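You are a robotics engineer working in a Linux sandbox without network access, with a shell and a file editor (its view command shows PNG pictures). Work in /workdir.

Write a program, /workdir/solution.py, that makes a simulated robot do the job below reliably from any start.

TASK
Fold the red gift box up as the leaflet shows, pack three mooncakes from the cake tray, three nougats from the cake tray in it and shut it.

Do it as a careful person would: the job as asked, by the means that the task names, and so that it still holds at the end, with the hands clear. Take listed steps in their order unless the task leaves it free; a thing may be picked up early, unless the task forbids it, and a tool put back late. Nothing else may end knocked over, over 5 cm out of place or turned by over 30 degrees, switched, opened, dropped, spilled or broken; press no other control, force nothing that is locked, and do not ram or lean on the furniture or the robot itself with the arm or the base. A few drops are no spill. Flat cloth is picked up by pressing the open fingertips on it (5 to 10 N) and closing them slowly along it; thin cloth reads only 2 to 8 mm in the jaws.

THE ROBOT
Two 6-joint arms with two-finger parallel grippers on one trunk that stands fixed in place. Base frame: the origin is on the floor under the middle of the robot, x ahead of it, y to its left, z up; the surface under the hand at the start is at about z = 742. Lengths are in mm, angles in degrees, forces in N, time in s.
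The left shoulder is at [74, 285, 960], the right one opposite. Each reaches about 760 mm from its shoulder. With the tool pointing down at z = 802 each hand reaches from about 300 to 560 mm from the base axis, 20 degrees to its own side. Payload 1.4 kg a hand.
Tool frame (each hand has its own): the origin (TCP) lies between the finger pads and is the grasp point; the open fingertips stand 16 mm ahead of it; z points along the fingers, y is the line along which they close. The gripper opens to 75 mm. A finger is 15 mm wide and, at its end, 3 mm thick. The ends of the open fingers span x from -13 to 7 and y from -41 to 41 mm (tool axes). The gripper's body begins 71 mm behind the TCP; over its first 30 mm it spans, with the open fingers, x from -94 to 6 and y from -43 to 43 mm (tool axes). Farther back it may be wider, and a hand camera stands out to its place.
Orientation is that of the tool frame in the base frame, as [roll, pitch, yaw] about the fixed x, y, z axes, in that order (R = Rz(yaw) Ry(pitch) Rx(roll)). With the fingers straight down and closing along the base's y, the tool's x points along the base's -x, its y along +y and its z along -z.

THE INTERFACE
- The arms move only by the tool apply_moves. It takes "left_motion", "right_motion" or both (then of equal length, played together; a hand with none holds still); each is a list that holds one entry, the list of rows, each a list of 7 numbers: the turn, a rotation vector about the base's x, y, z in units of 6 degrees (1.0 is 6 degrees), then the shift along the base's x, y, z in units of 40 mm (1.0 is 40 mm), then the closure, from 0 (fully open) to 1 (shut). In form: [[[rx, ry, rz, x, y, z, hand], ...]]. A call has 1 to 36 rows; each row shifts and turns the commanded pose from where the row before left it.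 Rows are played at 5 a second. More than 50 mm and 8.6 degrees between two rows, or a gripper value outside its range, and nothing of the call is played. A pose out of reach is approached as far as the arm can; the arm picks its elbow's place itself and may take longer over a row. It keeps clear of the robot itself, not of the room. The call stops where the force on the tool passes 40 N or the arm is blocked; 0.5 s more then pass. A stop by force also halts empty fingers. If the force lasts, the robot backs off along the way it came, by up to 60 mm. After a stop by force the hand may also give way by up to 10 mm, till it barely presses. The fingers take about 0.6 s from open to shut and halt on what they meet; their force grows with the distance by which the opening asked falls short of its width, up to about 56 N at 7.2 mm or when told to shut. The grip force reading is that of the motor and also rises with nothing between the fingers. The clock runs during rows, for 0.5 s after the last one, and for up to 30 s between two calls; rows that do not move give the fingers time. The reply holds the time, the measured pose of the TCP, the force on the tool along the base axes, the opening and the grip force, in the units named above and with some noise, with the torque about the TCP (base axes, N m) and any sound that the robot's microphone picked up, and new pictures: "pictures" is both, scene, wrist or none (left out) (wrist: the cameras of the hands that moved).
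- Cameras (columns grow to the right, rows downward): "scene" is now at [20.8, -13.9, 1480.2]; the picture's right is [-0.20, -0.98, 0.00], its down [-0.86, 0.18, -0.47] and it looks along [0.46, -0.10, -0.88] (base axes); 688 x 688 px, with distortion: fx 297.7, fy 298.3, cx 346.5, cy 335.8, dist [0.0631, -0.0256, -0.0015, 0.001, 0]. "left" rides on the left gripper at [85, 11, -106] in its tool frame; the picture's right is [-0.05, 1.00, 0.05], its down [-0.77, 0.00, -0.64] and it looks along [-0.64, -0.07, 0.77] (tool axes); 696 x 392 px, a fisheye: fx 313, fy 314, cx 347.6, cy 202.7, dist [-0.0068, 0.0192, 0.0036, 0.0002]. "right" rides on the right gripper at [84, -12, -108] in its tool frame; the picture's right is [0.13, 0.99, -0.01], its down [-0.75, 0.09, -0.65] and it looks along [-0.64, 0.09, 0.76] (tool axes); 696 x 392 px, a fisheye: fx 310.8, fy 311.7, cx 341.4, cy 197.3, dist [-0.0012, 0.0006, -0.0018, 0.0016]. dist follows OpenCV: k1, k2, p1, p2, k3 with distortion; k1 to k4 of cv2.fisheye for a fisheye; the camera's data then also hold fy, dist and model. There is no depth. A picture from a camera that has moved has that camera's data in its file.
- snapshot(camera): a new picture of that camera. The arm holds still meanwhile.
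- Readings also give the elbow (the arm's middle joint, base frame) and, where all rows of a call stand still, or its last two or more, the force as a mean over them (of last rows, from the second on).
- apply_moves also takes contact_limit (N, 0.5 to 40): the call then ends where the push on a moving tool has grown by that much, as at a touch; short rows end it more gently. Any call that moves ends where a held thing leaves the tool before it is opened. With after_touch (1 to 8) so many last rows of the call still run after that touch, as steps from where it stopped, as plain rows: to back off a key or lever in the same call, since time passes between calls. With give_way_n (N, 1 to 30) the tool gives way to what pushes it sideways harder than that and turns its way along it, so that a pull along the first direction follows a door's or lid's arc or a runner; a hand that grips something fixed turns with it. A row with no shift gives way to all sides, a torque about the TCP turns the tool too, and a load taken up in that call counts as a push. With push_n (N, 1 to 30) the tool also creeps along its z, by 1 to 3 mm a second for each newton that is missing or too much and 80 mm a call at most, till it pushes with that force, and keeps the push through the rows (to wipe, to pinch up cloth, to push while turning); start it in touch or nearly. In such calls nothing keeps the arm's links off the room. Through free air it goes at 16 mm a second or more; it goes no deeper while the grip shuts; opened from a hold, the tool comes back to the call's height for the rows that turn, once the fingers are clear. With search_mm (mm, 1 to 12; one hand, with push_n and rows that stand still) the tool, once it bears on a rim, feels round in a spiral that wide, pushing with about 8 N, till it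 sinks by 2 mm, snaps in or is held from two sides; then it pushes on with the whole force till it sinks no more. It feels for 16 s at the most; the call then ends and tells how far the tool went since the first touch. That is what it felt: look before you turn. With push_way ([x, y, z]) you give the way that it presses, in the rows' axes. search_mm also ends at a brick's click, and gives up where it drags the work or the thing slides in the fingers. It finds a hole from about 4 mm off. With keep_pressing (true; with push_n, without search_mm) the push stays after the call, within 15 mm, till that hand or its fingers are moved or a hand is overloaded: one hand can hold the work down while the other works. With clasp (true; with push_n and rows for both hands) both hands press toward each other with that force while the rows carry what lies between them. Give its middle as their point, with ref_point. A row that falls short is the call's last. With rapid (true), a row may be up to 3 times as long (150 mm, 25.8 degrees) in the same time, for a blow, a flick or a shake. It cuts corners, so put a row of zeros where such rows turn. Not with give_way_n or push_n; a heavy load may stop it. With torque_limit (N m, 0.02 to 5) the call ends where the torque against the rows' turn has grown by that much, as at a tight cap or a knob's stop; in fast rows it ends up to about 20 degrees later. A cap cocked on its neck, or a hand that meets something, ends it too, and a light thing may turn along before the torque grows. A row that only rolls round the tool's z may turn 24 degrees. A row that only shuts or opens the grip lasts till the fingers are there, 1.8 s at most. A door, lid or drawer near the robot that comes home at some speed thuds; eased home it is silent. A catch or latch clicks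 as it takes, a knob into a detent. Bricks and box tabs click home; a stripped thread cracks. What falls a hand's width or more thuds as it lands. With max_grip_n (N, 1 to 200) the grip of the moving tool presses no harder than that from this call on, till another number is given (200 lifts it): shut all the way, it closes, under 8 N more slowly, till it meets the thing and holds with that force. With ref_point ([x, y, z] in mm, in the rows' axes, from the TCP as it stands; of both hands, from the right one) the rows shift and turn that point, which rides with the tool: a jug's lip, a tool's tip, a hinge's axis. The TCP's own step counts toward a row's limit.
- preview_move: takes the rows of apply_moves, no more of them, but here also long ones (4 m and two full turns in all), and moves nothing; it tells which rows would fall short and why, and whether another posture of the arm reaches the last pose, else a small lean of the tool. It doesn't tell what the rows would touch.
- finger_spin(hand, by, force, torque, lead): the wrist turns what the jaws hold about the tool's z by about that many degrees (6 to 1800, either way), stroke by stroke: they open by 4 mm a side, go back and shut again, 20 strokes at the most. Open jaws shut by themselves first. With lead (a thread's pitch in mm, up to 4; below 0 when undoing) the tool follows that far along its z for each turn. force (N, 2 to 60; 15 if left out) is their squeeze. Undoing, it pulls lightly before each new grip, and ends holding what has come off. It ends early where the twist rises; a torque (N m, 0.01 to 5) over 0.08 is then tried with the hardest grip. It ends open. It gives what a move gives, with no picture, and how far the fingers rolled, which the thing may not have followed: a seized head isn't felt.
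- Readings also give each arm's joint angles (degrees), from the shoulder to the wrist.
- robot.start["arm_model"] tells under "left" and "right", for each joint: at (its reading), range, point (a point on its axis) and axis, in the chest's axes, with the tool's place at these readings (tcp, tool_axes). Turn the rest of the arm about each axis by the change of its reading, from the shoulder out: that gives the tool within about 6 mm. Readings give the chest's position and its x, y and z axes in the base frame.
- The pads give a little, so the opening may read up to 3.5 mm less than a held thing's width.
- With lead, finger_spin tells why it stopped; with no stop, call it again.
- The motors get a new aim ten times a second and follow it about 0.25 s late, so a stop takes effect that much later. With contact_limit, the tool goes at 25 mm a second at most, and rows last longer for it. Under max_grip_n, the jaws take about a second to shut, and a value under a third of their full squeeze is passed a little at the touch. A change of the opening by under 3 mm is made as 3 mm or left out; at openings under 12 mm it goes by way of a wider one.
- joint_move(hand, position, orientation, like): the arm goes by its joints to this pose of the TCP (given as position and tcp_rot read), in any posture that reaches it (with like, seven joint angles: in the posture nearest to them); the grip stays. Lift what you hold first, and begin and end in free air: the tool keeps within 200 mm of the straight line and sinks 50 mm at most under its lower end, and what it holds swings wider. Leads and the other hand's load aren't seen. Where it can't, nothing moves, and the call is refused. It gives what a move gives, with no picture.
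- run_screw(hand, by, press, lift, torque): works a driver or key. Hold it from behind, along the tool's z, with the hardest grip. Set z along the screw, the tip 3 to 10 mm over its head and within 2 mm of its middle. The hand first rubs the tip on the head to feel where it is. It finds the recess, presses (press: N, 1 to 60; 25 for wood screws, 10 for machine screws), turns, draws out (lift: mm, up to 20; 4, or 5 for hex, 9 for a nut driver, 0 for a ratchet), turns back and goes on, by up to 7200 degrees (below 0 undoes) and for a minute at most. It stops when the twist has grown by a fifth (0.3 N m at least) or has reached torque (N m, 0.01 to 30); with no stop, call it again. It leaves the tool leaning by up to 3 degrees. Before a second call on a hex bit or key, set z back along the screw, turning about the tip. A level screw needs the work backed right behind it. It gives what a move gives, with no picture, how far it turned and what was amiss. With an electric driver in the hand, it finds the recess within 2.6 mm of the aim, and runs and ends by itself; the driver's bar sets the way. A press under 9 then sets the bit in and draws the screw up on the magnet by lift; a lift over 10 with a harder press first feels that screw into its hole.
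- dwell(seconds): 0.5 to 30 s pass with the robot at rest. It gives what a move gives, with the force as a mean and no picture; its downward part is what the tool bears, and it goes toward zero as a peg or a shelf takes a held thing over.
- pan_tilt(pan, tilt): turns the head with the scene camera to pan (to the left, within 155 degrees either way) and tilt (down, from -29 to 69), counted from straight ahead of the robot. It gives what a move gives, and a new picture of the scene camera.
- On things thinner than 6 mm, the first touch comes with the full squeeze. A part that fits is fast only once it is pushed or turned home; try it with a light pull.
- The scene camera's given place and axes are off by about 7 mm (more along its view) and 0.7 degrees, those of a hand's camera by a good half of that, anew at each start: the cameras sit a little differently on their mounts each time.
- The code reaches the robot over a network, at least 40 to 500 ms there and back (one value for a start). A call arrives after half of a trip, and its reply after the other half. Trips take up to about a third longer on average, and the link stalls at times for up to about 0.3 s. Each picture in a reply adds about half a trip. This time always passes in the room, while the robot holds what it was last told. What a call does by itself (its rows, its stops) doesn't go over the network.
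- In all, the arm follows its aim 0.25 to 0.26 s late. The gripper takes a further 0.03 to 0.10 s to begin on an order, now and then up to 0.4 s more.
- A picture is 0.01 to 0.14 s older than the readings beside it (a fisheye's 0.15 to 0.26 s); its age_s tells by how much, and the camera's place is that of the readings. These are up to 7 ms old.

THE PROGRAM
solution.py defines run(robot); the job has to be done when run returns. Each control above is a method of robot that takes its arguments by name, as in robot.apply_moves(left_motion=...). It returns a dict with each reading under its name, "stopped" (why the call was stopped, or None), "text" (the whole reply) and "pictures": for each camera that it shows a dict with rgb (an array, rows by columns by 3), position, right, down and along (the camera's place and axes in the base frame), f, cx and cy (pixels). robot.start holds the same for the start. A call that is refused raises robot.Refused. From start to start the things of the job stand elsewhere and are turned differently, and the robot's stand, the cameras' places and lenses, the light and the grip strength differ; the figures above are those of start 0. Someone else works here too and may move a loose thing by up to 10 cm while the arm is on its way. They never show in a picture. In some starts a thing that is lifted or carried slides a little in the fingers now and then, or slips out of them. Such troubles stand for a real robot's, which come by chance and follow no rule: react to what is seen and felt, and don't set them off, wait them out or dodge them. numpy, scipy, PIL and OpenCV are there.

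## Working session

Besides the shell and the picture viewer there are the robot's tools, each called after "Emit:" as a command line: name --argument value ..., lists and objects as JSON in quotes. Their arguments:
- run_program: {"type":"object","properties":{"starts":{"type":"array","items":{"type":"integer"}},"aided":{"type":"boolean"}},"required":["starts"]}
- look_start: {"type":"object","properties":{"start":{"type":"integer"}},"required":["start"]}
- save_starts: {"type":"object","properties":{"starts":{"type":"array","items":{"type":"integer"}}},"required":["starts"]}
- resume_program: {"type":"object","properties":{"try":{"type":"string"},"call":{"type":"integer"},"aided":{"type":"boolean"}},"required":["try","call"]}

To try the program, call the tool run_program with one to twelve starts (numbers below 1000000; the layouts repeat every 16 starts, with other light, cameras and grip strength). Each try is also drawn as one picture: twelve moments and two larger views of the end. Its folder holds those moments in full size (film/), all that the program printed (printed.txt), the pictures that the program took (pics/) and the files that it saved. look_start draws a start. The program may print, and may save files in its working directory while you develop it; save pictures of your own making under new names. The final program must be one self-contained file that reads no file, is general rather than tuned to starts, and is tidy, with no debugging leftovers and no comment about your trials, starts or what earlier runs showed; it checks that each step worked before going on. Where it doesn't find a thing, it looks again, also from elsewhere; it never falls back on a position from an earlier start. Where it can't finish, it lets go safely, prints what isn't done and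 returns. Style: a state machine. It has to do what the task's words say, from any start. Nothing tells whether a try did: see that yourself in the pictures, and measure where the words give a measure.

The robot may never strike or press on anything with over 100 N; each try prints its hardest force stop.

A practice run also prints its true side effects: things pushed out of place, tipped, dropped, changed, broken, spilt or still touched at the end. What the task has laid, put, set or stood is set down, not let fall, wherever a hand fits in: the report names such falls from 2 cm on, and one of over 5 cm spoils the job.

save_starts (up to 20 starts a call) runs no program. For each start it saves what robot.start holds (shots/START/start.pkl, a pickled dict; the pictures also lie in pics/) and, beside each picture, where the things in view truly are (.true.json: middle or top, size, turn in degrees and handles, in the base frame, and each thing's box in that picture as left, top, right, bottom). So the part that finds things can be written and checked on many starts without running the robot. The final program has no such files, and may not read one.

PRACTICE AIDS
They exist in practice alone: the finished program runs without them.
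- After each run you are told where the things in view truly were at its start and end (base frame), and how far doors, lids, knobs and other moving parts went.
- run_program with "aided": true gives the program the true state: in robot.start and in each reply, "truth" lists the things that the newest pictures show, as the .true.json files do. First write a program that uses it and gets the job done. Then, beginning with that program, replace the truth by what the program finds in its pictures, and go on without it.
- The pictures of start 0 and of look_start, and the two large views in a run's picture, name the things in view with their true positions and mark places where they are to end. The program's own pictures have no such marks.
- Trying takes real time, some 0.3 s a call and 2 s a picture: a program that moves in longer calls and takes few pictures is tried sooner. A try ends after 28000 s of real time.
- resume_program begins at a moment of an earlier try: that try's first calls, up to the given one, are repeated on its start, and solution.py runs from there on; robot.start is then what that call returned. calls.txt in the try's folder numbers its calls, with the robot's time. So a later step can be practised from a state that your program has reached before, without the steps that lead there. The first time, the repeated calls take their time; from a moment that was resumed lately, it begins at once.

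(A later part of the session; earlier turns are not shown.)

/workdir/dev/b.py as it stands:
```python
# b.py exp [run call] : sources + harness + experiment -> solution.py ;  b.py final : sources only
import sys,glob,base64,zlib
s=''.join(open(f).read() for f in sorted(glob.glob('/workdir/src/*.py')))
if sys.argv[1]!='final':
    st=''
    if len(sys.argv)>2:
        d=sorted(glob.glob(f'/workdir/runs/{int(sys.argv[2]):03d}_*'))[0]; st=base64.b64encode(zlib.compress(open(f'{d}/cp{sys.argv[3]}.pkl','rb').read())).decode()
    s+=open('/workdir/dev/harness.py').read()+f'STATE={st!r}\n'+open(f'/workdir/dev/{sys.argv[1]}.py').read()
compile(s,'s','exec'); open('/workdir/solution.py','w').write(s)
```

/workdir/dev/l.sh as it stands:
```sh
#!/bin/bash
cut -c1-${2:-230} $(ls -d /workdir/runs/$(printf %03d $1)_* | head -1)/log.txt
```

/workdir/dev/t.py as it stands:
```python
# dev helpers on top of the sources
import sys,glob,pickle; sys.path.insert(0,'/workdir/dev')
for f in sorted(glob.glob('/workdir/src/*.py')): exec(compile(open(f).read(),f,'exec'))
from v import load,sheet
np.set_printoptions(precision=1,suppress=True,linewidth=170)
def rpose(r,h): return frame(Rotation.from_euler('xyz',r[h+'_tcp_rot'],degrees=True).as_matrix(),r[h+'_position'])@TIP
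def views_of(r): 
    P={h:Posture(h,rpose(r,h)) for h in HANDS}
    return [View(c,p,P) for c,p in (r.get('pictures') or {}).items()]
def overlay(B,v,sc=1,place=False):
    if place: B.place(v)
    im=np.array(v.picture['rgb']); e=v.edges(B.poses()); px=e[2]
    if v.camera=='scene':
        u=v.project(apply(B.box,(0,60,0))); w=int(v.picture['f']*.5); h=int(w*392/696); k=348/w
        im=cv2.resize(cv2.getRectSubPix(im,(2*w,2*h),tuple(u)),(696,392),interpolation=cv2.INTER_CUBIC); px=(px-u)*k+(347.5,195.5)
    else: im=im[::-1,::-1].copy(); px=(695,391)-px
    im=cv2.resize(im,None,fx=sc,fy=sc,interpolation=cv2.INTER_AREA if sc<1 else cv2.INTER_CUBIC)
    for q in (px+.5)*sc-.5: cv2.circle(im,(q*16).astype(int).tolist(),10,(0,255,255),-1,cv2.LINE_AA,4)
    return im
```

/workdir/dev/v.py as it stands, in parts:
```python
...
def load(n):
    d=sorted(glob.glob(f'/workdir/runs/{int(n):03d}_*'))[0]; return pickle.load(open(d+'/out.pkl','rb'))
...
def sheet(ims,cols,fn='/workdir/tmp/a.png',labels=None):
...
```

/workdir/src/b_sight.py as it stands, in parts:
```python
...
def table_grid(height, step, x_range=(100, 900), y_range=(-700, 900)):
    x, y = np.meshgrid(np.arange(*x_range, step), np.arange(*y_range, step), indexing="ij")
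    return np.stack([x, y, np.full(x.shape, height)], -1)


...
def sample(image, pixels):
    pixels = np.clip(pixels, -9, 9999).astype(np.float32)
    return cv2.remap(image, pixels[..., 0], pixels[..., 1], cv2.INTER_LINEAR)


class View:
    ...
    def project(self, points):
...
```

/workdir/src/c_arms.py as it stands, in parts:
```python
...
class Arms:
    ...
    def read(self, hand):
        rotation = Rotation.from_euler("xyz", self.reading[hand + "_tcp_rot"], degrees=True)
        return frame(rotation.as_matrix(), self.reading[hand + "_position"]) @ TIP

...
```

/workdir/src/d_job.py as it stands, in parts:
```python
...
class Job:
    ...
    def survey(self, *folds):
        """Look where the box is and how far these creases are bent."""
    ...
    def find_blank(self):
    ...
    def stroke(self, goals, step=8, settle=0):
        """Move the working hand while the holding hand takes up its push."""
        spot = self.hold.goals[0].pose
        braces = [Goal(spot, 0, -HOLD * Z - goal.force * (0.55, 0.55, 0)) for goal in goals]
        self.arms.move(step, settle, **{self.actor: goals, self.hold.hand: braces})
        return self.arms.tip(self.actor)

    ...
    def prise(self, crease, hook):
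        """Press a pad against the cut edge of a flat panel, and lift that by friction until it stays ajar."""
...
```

```bash
cd /workdir && dev/l.sh 76 | sed 's/ r\[[^]]*\] F([^)]*) w0//' | tail -32; python dev/p.py 76 393-430 -s 0.7
```

```text
   plan left [] 0 hold (25, -32) (45, 30, 80) 14
#393 l[-0.5 313.7 21.2] F(-3 -1 1) w0 rs=89 rbe=96
#394
#395
#396
#397
#398
#399 l[-1.9 300.4 10.4] F(6 6 -1) w0 lf=115
#400 l[-6.2 292.6 43.7] F(5 4 -3) w0 lf=108
#401 l[-5.0 279.6 90.7] F(5 3 -2) w0 lf=103
#402 l[-5.2 253.5 131.4] F(-3 0 -2) w0
#403 l[0.0 314.9 81.0] F(5 3 -2) w0
#404 rfe=90 lfe=90
#405 l[2.3 304.4 2.1] F(-1 3 7) w0 lf=104
#406 l[4.0 297.4 15.2] F(4 9 -2) w0 rgb=(415, 24, 744, -10, 0) lf=103 lid=2
#407 l[6.1 280.1 69.7] F(5 12 -0) w0 rgb=(415, 20, 744, -10, 0) lid=15
#408 l[2.0 213.7 135.3] F(-2 1 -1) w0 rgb=(414, 17, 744, -10, 0) lid=37
#409 l[-0.1 162.7 167.9] F(2 2 -2) w0 lid=44
#410 l[-1.1 127.5 179.8] F(4 1 -2) w0 lid=47
#411 l[-1.7 97.4 183.9] F(3 1 0) w0 lid=50
#412 l[-2.3 71.0 182.4] F(1 2 -1) w0 lid=51
#416 l[-2.6 220.8 132.8] F(-3 -0 1) w0 lid=26
#417 l[0.5 263.7 174.7] F(-4 -2 -0) w0
#418
#419 l[-219.8 379.7 168.4] F(-0 -1 1) w75 r[-96.7 -238.9 167.5] F(-1 -1 1) w75
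#421 lid=25
   scan back wall 36.0
   fit s0.99 l1.00 r0.90 [410.6   7.5 743.2 -11.5] fw=89 wt=89(83) iw=90(96) bw=29 lid=19(25) lf=102 ls=88 lfe=90 lbe=84 llw=100 rs=89 rfe=90 rbe=96 rlw=100
== end @422 t=874
```

View /workdir/tmp/a.png

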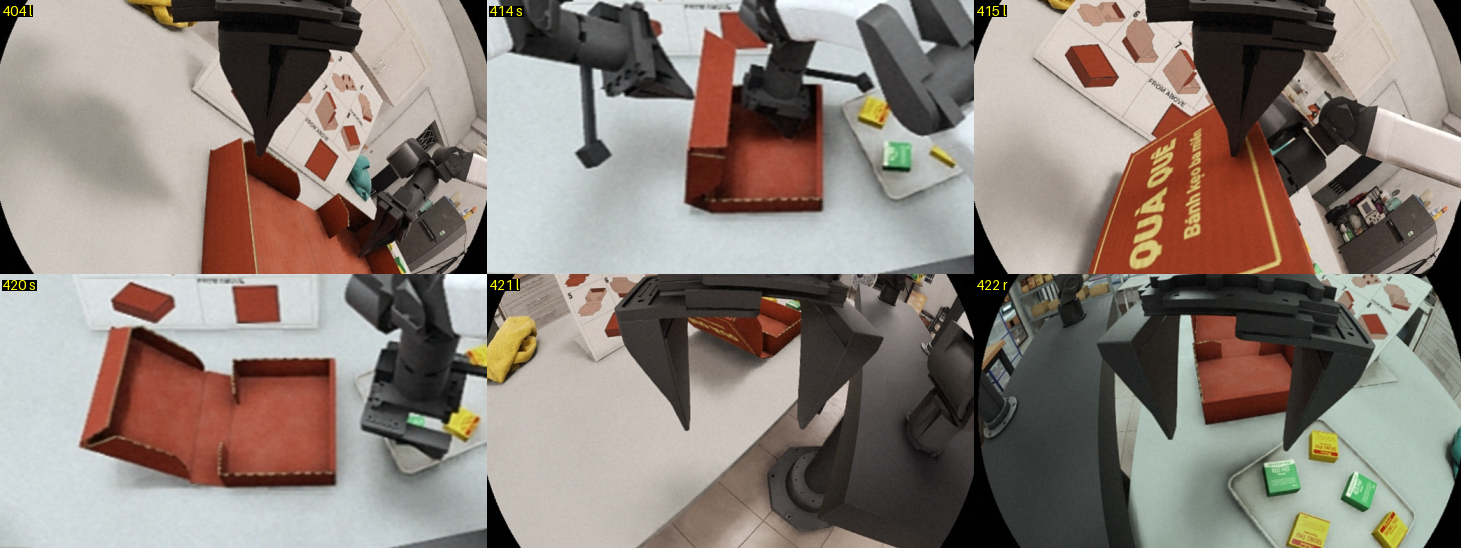

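```bash
cd /workdir
python - <<'E'
exec(open('/workdir/dev/t.py').read())
import json
ims=[]
for k in range(16):
    r=pickle.load(open(f'shots/{k}/start.pkl','rb')); T=json.load(open(f'shots/{k}/pics/000_scene.true.json'))
    T=T if isinstance(T,list) else T['things']
    v=[v for v in views_of(r) if v.camera=='scene'][0]
    t=[t for t in T if 'tray' in t['name']]
    if k in (0,5,13): print([(x['name'][:4],x.get('size')) for x in T if x['name'][0] in 'mnc'])
    g=table_grid(742,4,(100,900),(-700,800))[::-1,::-1]
    ims.append(sample(np.asarray(v.picture['rgb']),v.project(g)))
sheet(ims,4,labels=list(map(str,range(16))))
E
```

```text
[('moon', [44.0, 44.0, 19.0]), ('moon', [44.0, 44.0, 19.0]), ('moon', [44.0, 44.0, 19.0]), ('noug', [44.0, 44.0, 19.0]), ('noug', [44.0, 44.0, 19.0]), ('noug', [44.0, 44.0, 19.0]), ('cake', [203.0, 254.0, 13.0])]
[('moon', [48.0, 48.0, 21.0]), ('moon', [48.0, 48.0, 21.0]), ('moon', [48.0, 48.0, 21.0]), ('noug', [49.0, 49.0, 20.0]), ('noug', [49.0, 49.0, 20.0]), ('noug', [49.0, 49.0, 20.0]), ('cake', [198.0, 260.0, 11.0])]
[('moon', [50.0, 50.0, 19.0]), ('moon', [50.0, 50.0, 19.0]), ('moon', [50.0, 50.0, 19.0]), ('noug', [45.0, 45.0, 19.0]), ('noug', [45.0, 45.0, 19.0]), ('noug', [45.0, 45.0, 19.0])]
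```

View /workdir/tmp/a.png

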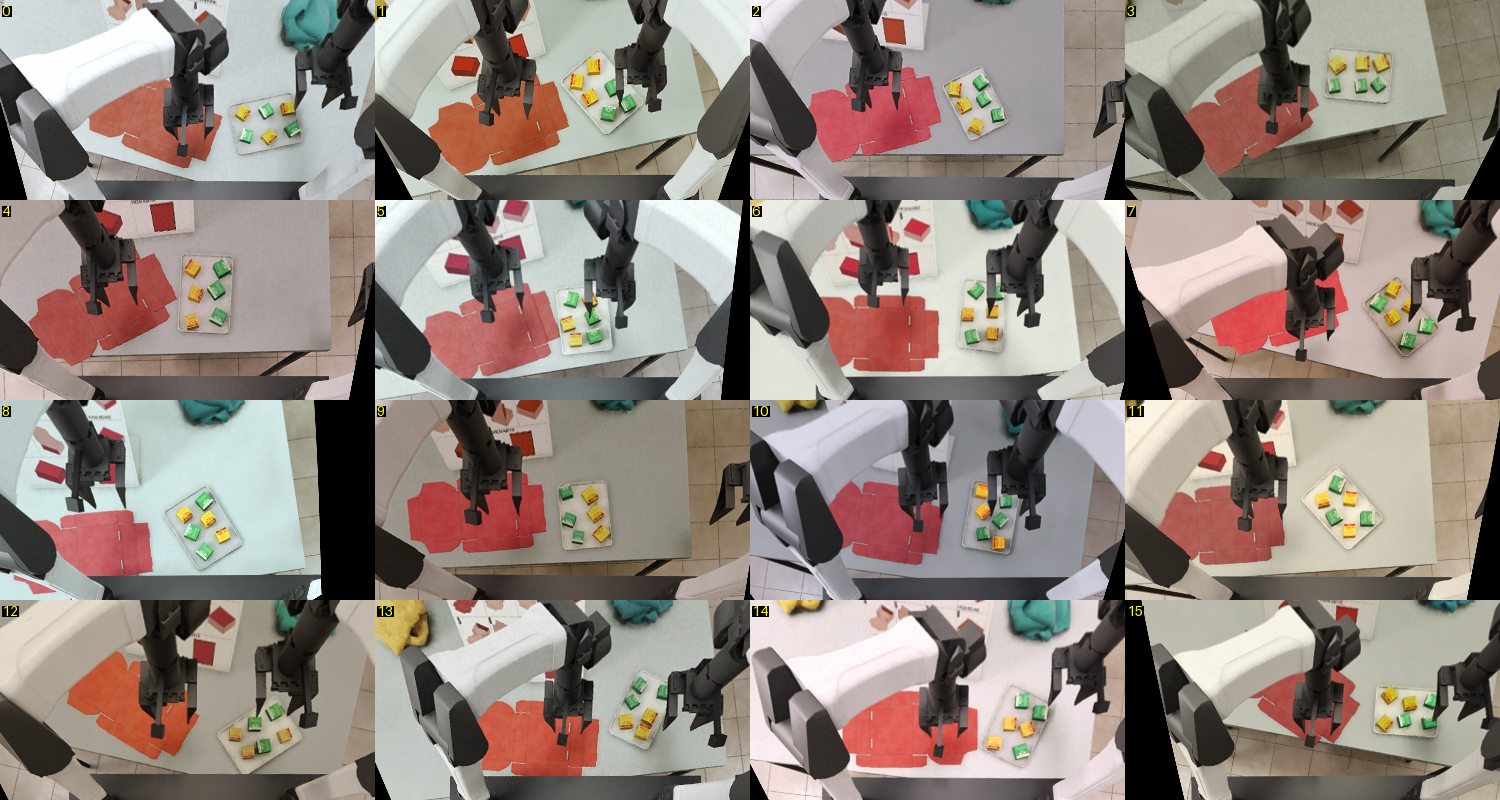

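```bash
cd /workdir && python - <<'E'
exec(open('/workdir/dev/t.py').read())
import json
ims=[];lab=[]
for k in (0,1,5,6,7,10,12,13,14,15):
    r=pickle.load(open(f'shots/{k}/start.pkl','rb')); T=json.load(open(f'shots/{k}/pics/000_scene.true.json'))
    T=T if isinstance(T,list) else T['things']
    v=[v for v in views_of(r) if v.camera=='right'][0]
    c=np.mean([t['centre'] for t in T if t['name'][0] in 'mn'],0)
    g=table_grid(c[2]+10,1.2,(c[0]-179,c[0]+180),(c[1]-179,c[1]+180))[::-1,::-1]
    ims.append(sample(np.asarray(v.picture['rgb']),v.project(g))); lab.append(str(k))
sheet(ims,5,labels=lab)
E
```

```text
(no output)
```

View /workdir/tmp/a.png

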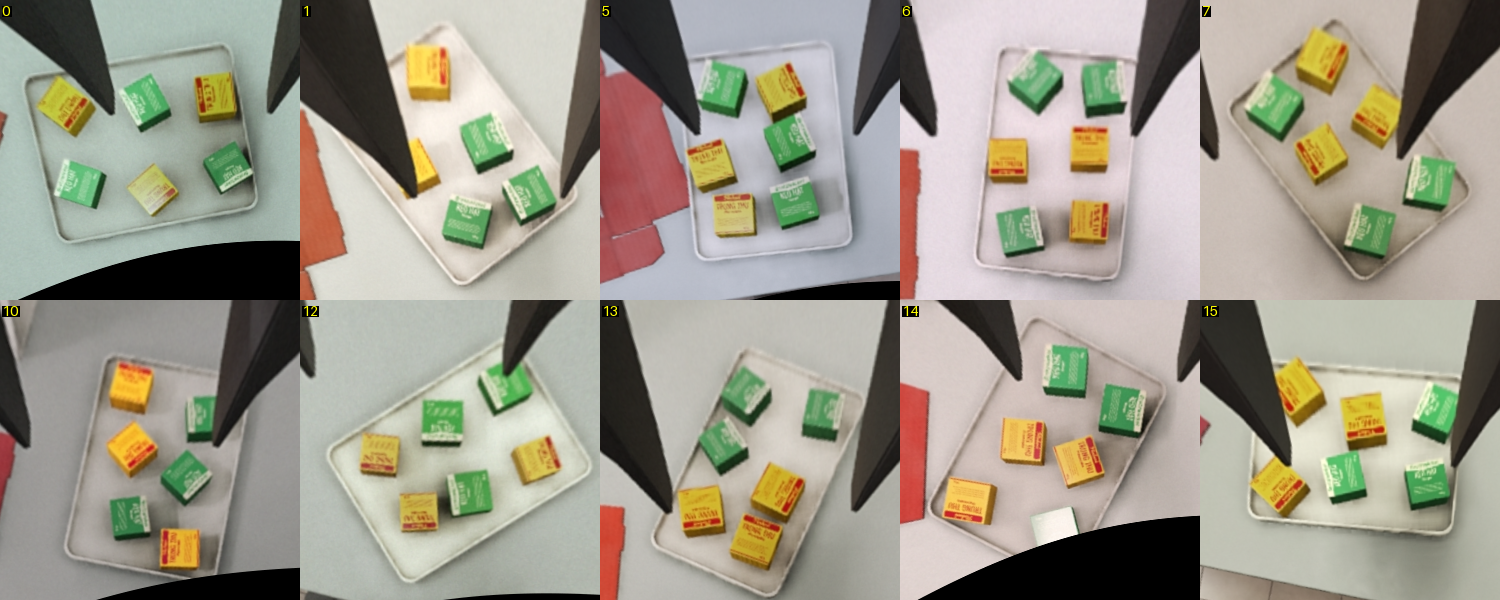

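```bash
cd /workdir && cat > dev/e5.py <<'E'
def main(j):
    j.find_blank(); j.survey()
E
python dev/b.py e5 && python dev/fake.py | tail -3
```

```text
cpu 1.0491454601287842
== end @24 t=0
```

Emit:
run_program --starts '[3,7,12,4]' --aided true

```text
start 3: the program ran to its end; ended at 59 s after 24 calls; force stops 0; side effects: none; picture: runs/077_start3/film.png
truly, at the start (base frame, mm): red gift box middle [457.0, 242.0, 741.0], turned 30.0 degrees; mooncake middle [629.0, -216.0, 753.0], turned -156.0 degrees; red gift box inside top [457.0, 244.0, 743.0], turned 30.0 degrees; mooncake middle [628.0, -144.0, 753.0], turned -178.0 degrees; mooncake middle [621.0, -47.0, 753.0], turned 128.0 degrees; nougat middle [542.0, -139.0, 753.0], turned 7.0 degrees; nougat middle [548.0, -207.0, 753.0], turned -143.0 degrees; nougat middle [541.0, -35.0, 753.0], turned 8.0 degrees; red gift box left side middle [347.0, 177.0, 741.0], turned to 0.0 degrees (shut 90.0, open 0.0); red gift box left front ear middle [404.0, 80.0, 741.0], turned to -0.0 degrees (shut 90.0, open 0.0); red gift box left back ear middle [290.0, 275.0, 741.0], turned to 0.0 degrees (shut 90.0, open 0.0); red gift box front wall middle [515.0, 144.0, 741.0], turned to -0.0 degrees (shut 90.0, open 0.0); red gift box wall top middle [530.0, 119.0, 741.0], turned to -0.0 degrees (shut 90.0, open 0.0); red gift box inner wall middle [545.0, 93.0, 741.0], turned to 0.0 degrees (shut 90.0, open 0.0); red gift box back wall middle [400.0, 340.0, 741.0], turned to -0.0 degrees (shut 90.0, open 0.0); red gift box left lid wing middle [242.0, 377.0, 741.0], turned to 0.0 degrees (shut 90.0, open 0.0)
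truly, at the end (base frame, mm): red gift box middle [457.0, 242.0, 741.0], turned 30.0 degrees; mooncake middle [629.0, -216.0, 753.0], turned -156.0 degrees; red gift box inside top [457.0, 244.0, 743.0], turned 30.0 degrees; mooncake middle [628.0, -144.0, 753.0], turned -178.0 degrees; mooncake middle [621.0, -47.0, 753.0], turned 128.0 degrees; nougat middle [542.0, -139.0, 753.0], turned 7.0 degrees; nougat middle [548.0, -207.0, 753.0], turned -143.0 degrees; nougat middle [541.0, -35.0, 753.0], turned 8.0 degrees; red gift box left lid wing middle [242.0, 377.0, 741.0], turned to 0.0 degrees (shut 90.0, open 0.0); red gift box lid middle [346.0, 433.0, 741.0], turned to -0.0 degrees (shut 90.0, open 0.0); red gift box lid flap middle [293.0, 523.0, 741.0], turned to 0.0 degrees (shut 90.0, open 0.0); red gift box left back ear middle [290.0, 275.0, 741.0], turned to 0.0 degrees (shut 90.0, open 0.0); red gift box back wall middle [400.0, 340.0, 741.0], turned to -0.0 degrees (shut 90.0, open 0.0); red gift box right lid wing middle [445.0, 496.0, 741.0], turned to 0.0 degrees (shut 90.0, open 0.0); red gift box right back ear middle [511.0, 404.0, 741.0], turned to 0.0 degrees (shut 90.0, open 0.0); red gift box left side middle [347.0, 177.0, 741.0], turned to 0.0 degrees (shut 90.0, open 0.0)
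truly, parts that move: red gift box left side turns from 90 (shut) to 0 (open) degrees: 0 at the start, 0 to 0 on the way, 0 at the end; red gift box left front ear turns from 90 (shut) to 0 (open) degrees: -0 at the start, -0 to -0 on the way, -0 at the end; red gift box left back ear turns from 90 (shut) to 0 (open) degrees: 0 at the start, 0 to 0 on the way, 0 at the end; red gift box front wall turns from 90 (shut) to 0 (open) degrees: -0 at the start, -0 to -0 on the way, -0 at the end; red gift box wall top turns from 90 (shut) to 0 (open) degrees: -0 at the start, -0 to -0 on the way, -0 at the end; red gift box inner wall turns from 90 (shut) to 0 (open) degrees: 0 at the start, 0 to 0 on the way, 0 at the end; red gift box back wall turns from 90 (shut) to 0 (open) degrees: -0 at the start, -0 to -0 on the way, -0 at the end; red gift box left lid wing turns from 90 (shut) to 0 (open) degrees: 0 at the start, 0 to 0 on the way, 0 at the end

start 7: the program ran to its end; ended at 59 s after 24 calls; force stops 0; side effects: none; picture: runs/077_start7/film.png
truly, at the start (base frame, mm): red gift box middle [498.0, 117.0, 735.0], turned 17.0 degrees; mooncake middle [427.0, -273.0, 748.0], turned 32.0 degrees; red gift box inside top [498.0, 119.0, 736.0], turned 17.0 degrees; mooncake middle [536.0, -274.0, 748.0], turned 154.0 degrees; mooncake middle [471.0, -342.0, 748.0], turned 57.0 degrees; nougat middle [334.0, -332.0, 748.0], turned -15.0 degrees; nougat middle [482.0, -217.0, 748.0], turned -35.0 degrees; nougat middle [392.0, -404.0, 748.0], turned -10.0 degrees; red gift box left side middle [376.0, 79.0, 735.0], turned to 0.0 degrees (shut 90.0, open 0.0); red gift box left front ear middle [409.0, -28.0, 735.0], turned to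 -0.0 degrees (shut 90.0, open 0.0); red gift box left back ear middle [343.0, 187.0, 735.0], turned to 0.0 degrees (shut 90.0, open 0.0); cake tray middle [434.0, -308.0, 740.0], turned -51.0 degrees; red gift box front wall middle [532.0, 9.0, 735.0], turned to -0.0 degrees (shut 90.0, open 0.0); red gift box left lid wing middle [319.0, 297.0, 735.0], turned to 0.0 degrees (shut 90.0, open 0.0); red gift box wall top middle [541.0, -19.0, 735.0], turned to -0.0 degrees (shut 90.0, open 0.0); red gift box back wall middle [465.0, 226.0, 735.0], turned to -0.0 degrees (shut 90.0, open 0.0)
truly, at the end (base frame, mm): red gift box middle [498.0, 117.0, 735.0], turned 17.0 degrees; mooncake middle [427.0, -273.0, 748.0], turned 32.0 degrees; red gift box inside top [498.0, 119.0, 736.0], turned 17.0 degrees; mooncake middle [536.0, -274.0, 748.0], turned 154.0 degrees; mooncake middle [471.0, -342.0, 748.0], turned 57.0 degrees; nougat middle [334.0, -332.0, 748.0], turned -15.0 degrees; nougat middle [482.0, -217.0, 748.0], turned -35.0 degrees; nougat middle [392.0, -404.0, 748.0], turned -10.0 degrees; red gift box lid flap middle [402.0, 428.0, 735.0], turned to 0.0 degrees (shut 90.0, open 0.0); red gift box left lid wing middle [319.0, 297.0, 735.0], turned to 0.0 degrees (shut 90.0, open 0.0); cake tray middle [434.0, -308.0, 740.0], turned -51.0 degrees; red gift box left front ear middle [409.0, -28.0, 735.0], turned to -0.0 degrees (shut 90.0, open 0.0); red gift box lid middle [433.0, 329.0, 735.0], turned to -0.0 degrees (shut 90.0, open 0.0); red gift box left back ear middle [343.0, 187.0, 735.0], turned to 0.0 degrees (shut 90.0, open 0.0); red gift box left side middle [376.0, 79.0, 735.0], turned to 0.0 degrees (shut 90.0, open 0.0); red gift box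 back wall middle [465.0, 226.0, 735.0], turned to -0.0 degrees (shut 90.0, open 0.0)
truly, parts that move: red gift box left side turns from 90 (shut) to 0 (open) degrees: 0 at the start, 0 to 0 on the way, 0 at the end; red gift box left front ear turns from 90 (shut) to 0 (open) degrees: -0 at the start, -0 to -0 on the way, -0 at the end; red gift box left back ear turns from 90 (shut) to 0 (open) degrees: 0 at the start, 0 to 0 on the way, 0 at the end; red gift box front wall turns from 90 (shut) to 0 (open) degrees: -0 at the start, -0 to -0 on the way, -0 at the end; red gift box left lid wing turns from 90 (shut) to 0 (open) degrees: 0 at the start, 0 to 0 on the way, 0 at the end; red gift box wall top turns from 90 (shut) to 0 (open) degrees: -0 at the start, -0 to -0 on the way, -0 at the end; red gift box back wall turns from 90 (shut) to 0 (open) degrees: -0 at the start, -0 to -0 on the way, -0 at the end; red gift box lid flap turns from 90 (shut) to 0 (open) degrees: 0 at the start, 0 to 0 on the way, 0 at the end

start 12: the program ran to its end; ended at 58 s after 24 calls; force stops 0; side effects: none; picture: runs/077_start12/film.png
truly, at the start (base frame, mm): red gift box middle [447.0, 215.0, 738.0], turned -32.0 degrees; mooncake middle [342.0, -143.0, 751.0], turned 85.0 degrees; red gift box inside top [448.0, 216.0, 739.0], turned -32.0 degrees; mooncake middle [339.0, -335.0, 751.0], turned -158.0 degrees; mooncake middle [272.0, -193.0, 751.0], turned 94.0 degrees; nougat middle [383.0, -219.0, 750.0], turned 90.0 degrees; nougat middle [296.0, -254.0, 750.0], turned 10.0 degrees; nougat middle [430.0, -295.0, 750.0], turned 28.0 degrees; red gift box inner wall middle [356.0, 68.0, 738.0], turned to 0.0 degrees (shut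 90.0, open 0.0); red gift box wall top middle [372.0, 93.0, 738.0], turned to -0.0 degrees (shut 90.0, open 0.0); red gift box left front ear middle [279.0, 186.0, 738.0], turned to -0.0 degrees (shut 90.0, open 0.0); cake tray middle [339.0, -241.0, 743.0], turned -147.0 degrees; red gift box front wall middle [387.0, 118.0, 738.0], turned to -0.0 degrees (shut 90.0, open 0.0); red gift box left side middle [338.0, 282.0, 738.0], turned to 0.0 degrees (shut 90.0, open 0.0); red gift box right front ear middle [497.0, 52.0, 738.0], turned to -0.0 degrees (shut 90.0, open 0.0); red gift box right side middle [556.0, 147.0, 738.0], turned to 0.0 degrees (shut 90.0, open 0.0)
truly, at the end (base frame, mm): red gift box middle [447.0, 215.0, 738.0], turned -32.0 degrees; mooncake middle [342.0, -143.0, 751.0], turned 85.0 degrees; red gift box inside top [448.0, 216.0, 739.0], turned -32.0 degrees; mooncake middle [339.0, -335.0, 751.0], turned -158.0 degrees; mooncake middle [272.0, -193.0, 751.0], turned 94.0 degrees; nougat middle [383.0, -219.0, 750.0], turned 90.0 degrees; nougat middle [296.0, -254.0, 750.0], turned 10.0 degrees; nougat middle [430.0, -295.0, 750.0], turned 28.0 degrees; cake tray middle [339.0, -241.0, 743.0], turned -147.0 degrees; red gift box left back ear middle [397.0, 378.0, 738.0], turned to 0.0 degrees (shut 90.0, open 0.0); red gift box left side middle [338.0, 282.0, 738.0], turned to 0.0 degrees (shut 90.0, open 0.0); red gift box left lid wing middle [465.0, 468.0, 738.0], turned to 0.0 degrees (shut 90.0, open 0.0); red gift box left front ear middle [279.0, 186.0, 738.0], turned to -0.0 degrees (shut 90.0, open 0.0); red gift box back wall middle [507.0, 311.0, 738.0], turned to -0.0 degrees (shut 90.0, open 0.0); red gift box inner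 wall middle [356.0, 68.0, 738.0], turned to 0.0 degrees (shut 90.0, open 0.0); red gift box lid middle [564.0, 403.0, 738.0], turned to 0.0 degrees (shut 90.0, open 0.0)
truly, parts that move: red gift box inner wall turns from 90 (shut) to 0 (open) degrees: 0 at the start, 0 to 0 on the way, 0 at the end; red gift box wall top turns from 90 (shut) to 0 (open) degrees: -0 at the start, -0 to -0 on the way, -0 at the end; red gift box left front ear turns from 90 (shut) to 0 (open) degrees: -0 at the start, -0 to -0 on the way, -0 at the end; red gift box front wall turns from 90 (shut) to 0 (open) degrees: -0 at the start, -0 to -0 on the way, -0 at the end; red gift box left side turns from 90 (shut) to 0 (open) degrees: 0 at the start, 0 to 0 on the way, 0 at the end; red gift box right front ear turns from 90 (shut) to 0 (open) degrees: -0 at the start, -0 to -0 on the way, -0 at the end; red gift box right side turns from 90 (shut) to 0 (open) degrees: 0 at the start, 0 to 0 on the way, 0 at the end; red gift box left back ear turns from 90 (shut) to 0 (open) degrees: 0 at the start, 0 to 0 on the way, 0 at the end

start 4: the program ran to its end; ended at 57 s after 24 calls; force stops 0; side effects: none; picture: runs/077_start4/film.png
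truly, at the start (base frame, mm): red gift box middle [476.0, 291.0, 751.0], turned 27.0 degrees; mooncake middle [488.0, 0.0, 765.0], turned 160.0 degrees; red gift box inside top [476.0, 292.0, 753.0], turned 27.0 degrees; mooncake middle [582.0, 12.0, 765.0], turned -34.0 degrees; mooncake middle [385.0, 14.0, 765.0], turned 105.0 degrees; nougat middle [403.0, -85.0, 764.0], turned 63.0 degrees; nougat middle [503.0, -77.0, 764.0], turned 35.0 degrees; nougat middle [583.0, -97.0, 764.0], turned -152.0 degrees; red gift box left side middle [362.0, 233.0, 751.0], turned to 0.0 degrees (shut 90.0, open 0.0); red gift box left front ear middle [413.0, 132.0, 751.0], turned to -0.0 degrees (shut 90.0, open 0.0); red gift box left back ear middle [311.0, 333.0, 751.0], turned to 0.0 degrees (shut 90.0, open 0.0); red gift box front wall middle [528.0, 190.0, 751.0], turned to -0.0 degrees (shut 90.0, open 0.0); red gift box wall top middle [541.0, 163.0, 751.0], turned to -0.0 degrees (shut 90.0, open 0.0); red gift box back wall middle [425.0, 392.0, 751.0], turned to -0.0 degrees (shut 90.0, open 0.0); red gift box inner wall middle [555.0, 137.0, 751.0], turned to 0.0 degrees (shut 90.0, open 0.0); red gift box left lid wing middle [270.0, 438.0, 751.0], turned to 0.0 degrees (shut 90.0, open 0.0)
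truly, at the end (base frame, mm): red gift box middle [476.0, 291.0, 751.0], turned 27.0 degrees; mooncake middle [488.0, 0.0, 765.0], turned 160.0 degrees; red gift box inside top [476.0, 292.0, 753.0], turned 27.0 degrees; mooncake middle [582.0, 12.0, 765.0], turned -34.0 degrees; mooncake middle [385.0, 14.0, 765.0], turned 105.0 degrees; nougat middle [403.0, -85.0, 764.0], turned 63.0 degrees; nougat middle [503.0, -77.0, 764.0], turned 35.0 degrees; nougat middle [583.0, -97.0, 764.0], turned -152.0 degrees; red gift box left lid wing middle [270.0, 438.0, 751.0], turned to 0.0 degrees (shut 90.0, open 0.0); red gift box left back ear middle [311.0, 333.0, 751.0], turned to 0.0 degrees (shut 90.0, open 0.0); red gift box lid middle [376.0, 488.0, 751.0], turned to 0.0 degrees (shut 90.0, open 0.0); red gift box lid flap middle [329.0, 580.0, 751.0], turned to 0.0 degrees (shut 90.0, open 0.0); red gift box back wall middle [425.0, 392.0, 751.0], turned to -0.0 degrees (shut 90.0, open 0.0); red gift box left side middle [362.0, 233.0, 751.0], turned to 0.0 degrees (shut 90.0, open 0.0); red gift box right lid wing middle [480.0, 544.0, 751.0], turned to 0.0 degrees (shut 90.0, open 0.0); red gift box right back ear middle [540.0, 449.0, 751.0], turned to 0.0 degrees (shut 90.0, open 0.0)
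truly, parts that move: red gift box left side turns from 90 (shut) to 0 (open) degrees: 0 at the start, 0 to 0 on the way, 0 at the end; red gift box left front ear turns from 90 (shut) to 0 (open) degrees: -0 at the start, -0 to -0 on the way, -0 at the end; red gift box left back ear turns from 90 (shut) to 0 (open) degrees: 0 at the start, 0 to 0 on the way, 0 at the end; red gift box front wall turns from 90 (shut) to 0 (open) degrees: -0 at the start, -0 to -0 on the way, -0 at the end; red gift box wall top turns from 90 (shut) to 0 (open) degrees: -0 at the start, -0 to -0 on the way, -0 at the end; red gift box back wall turns from 90 (shut) to 0 (open) degrees: -0 at the start, -0 to -0 on the way, -0 at the end; red gift box inner wall turns from 90 (shut) to 0 (open) degrees: 0 at the start, 0 to 0 on the way, 0 at the end; red gift box left lid wing turns from 90 (shut) to 0 (open) degrees: 0 at the start, 0 to 0 on the way, 0 at the end
```

```bash
cd /workdir; for d in $(ls -d runs/* | tail -4); do echo $d $(stat -c %y $d/solution.py $d/out2.pkl | cut -c12-19); grep -v '^#' $d/log.txt | tail -3 | cut -c1-150;  grep '!' $d/log.txt | cut -c1-250; done
```

```text
runs/077_start12 17:47:07 17:47:59
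   fit r0.94 [449.5 212.9 738.5 -31.6] 
   fit s1.00 l1.00 r1.00 [447.7 214.8 738.6 -31.5] 
== end @24 t=58
runs/077_start3 17:47:08 17:48:00
   fit r0.99 [465.5 245.5 745.8  30.8] 
   fit s1.00 l1.00 r0.96 [463.8 247.1 745.6  31.1] 
== end @24 t=58
runs/077_start4 17:47:06 17:47:58
   fit r0.77 [484.6 286.8 755.8  26.3] 
   fit s1.00 l1.00 r1.00 [483.5 287.2 755.4  26.6] 
== end @24 t=56
runs/077_start7 17:47:07 17:47:57
   fit r0.96 [512.3  99.9 736.2  16. ] 
   fit s1.00 l0.97 r1.00 [511.4 100.9 736.4  15.6] 
== end @24 t=58
```

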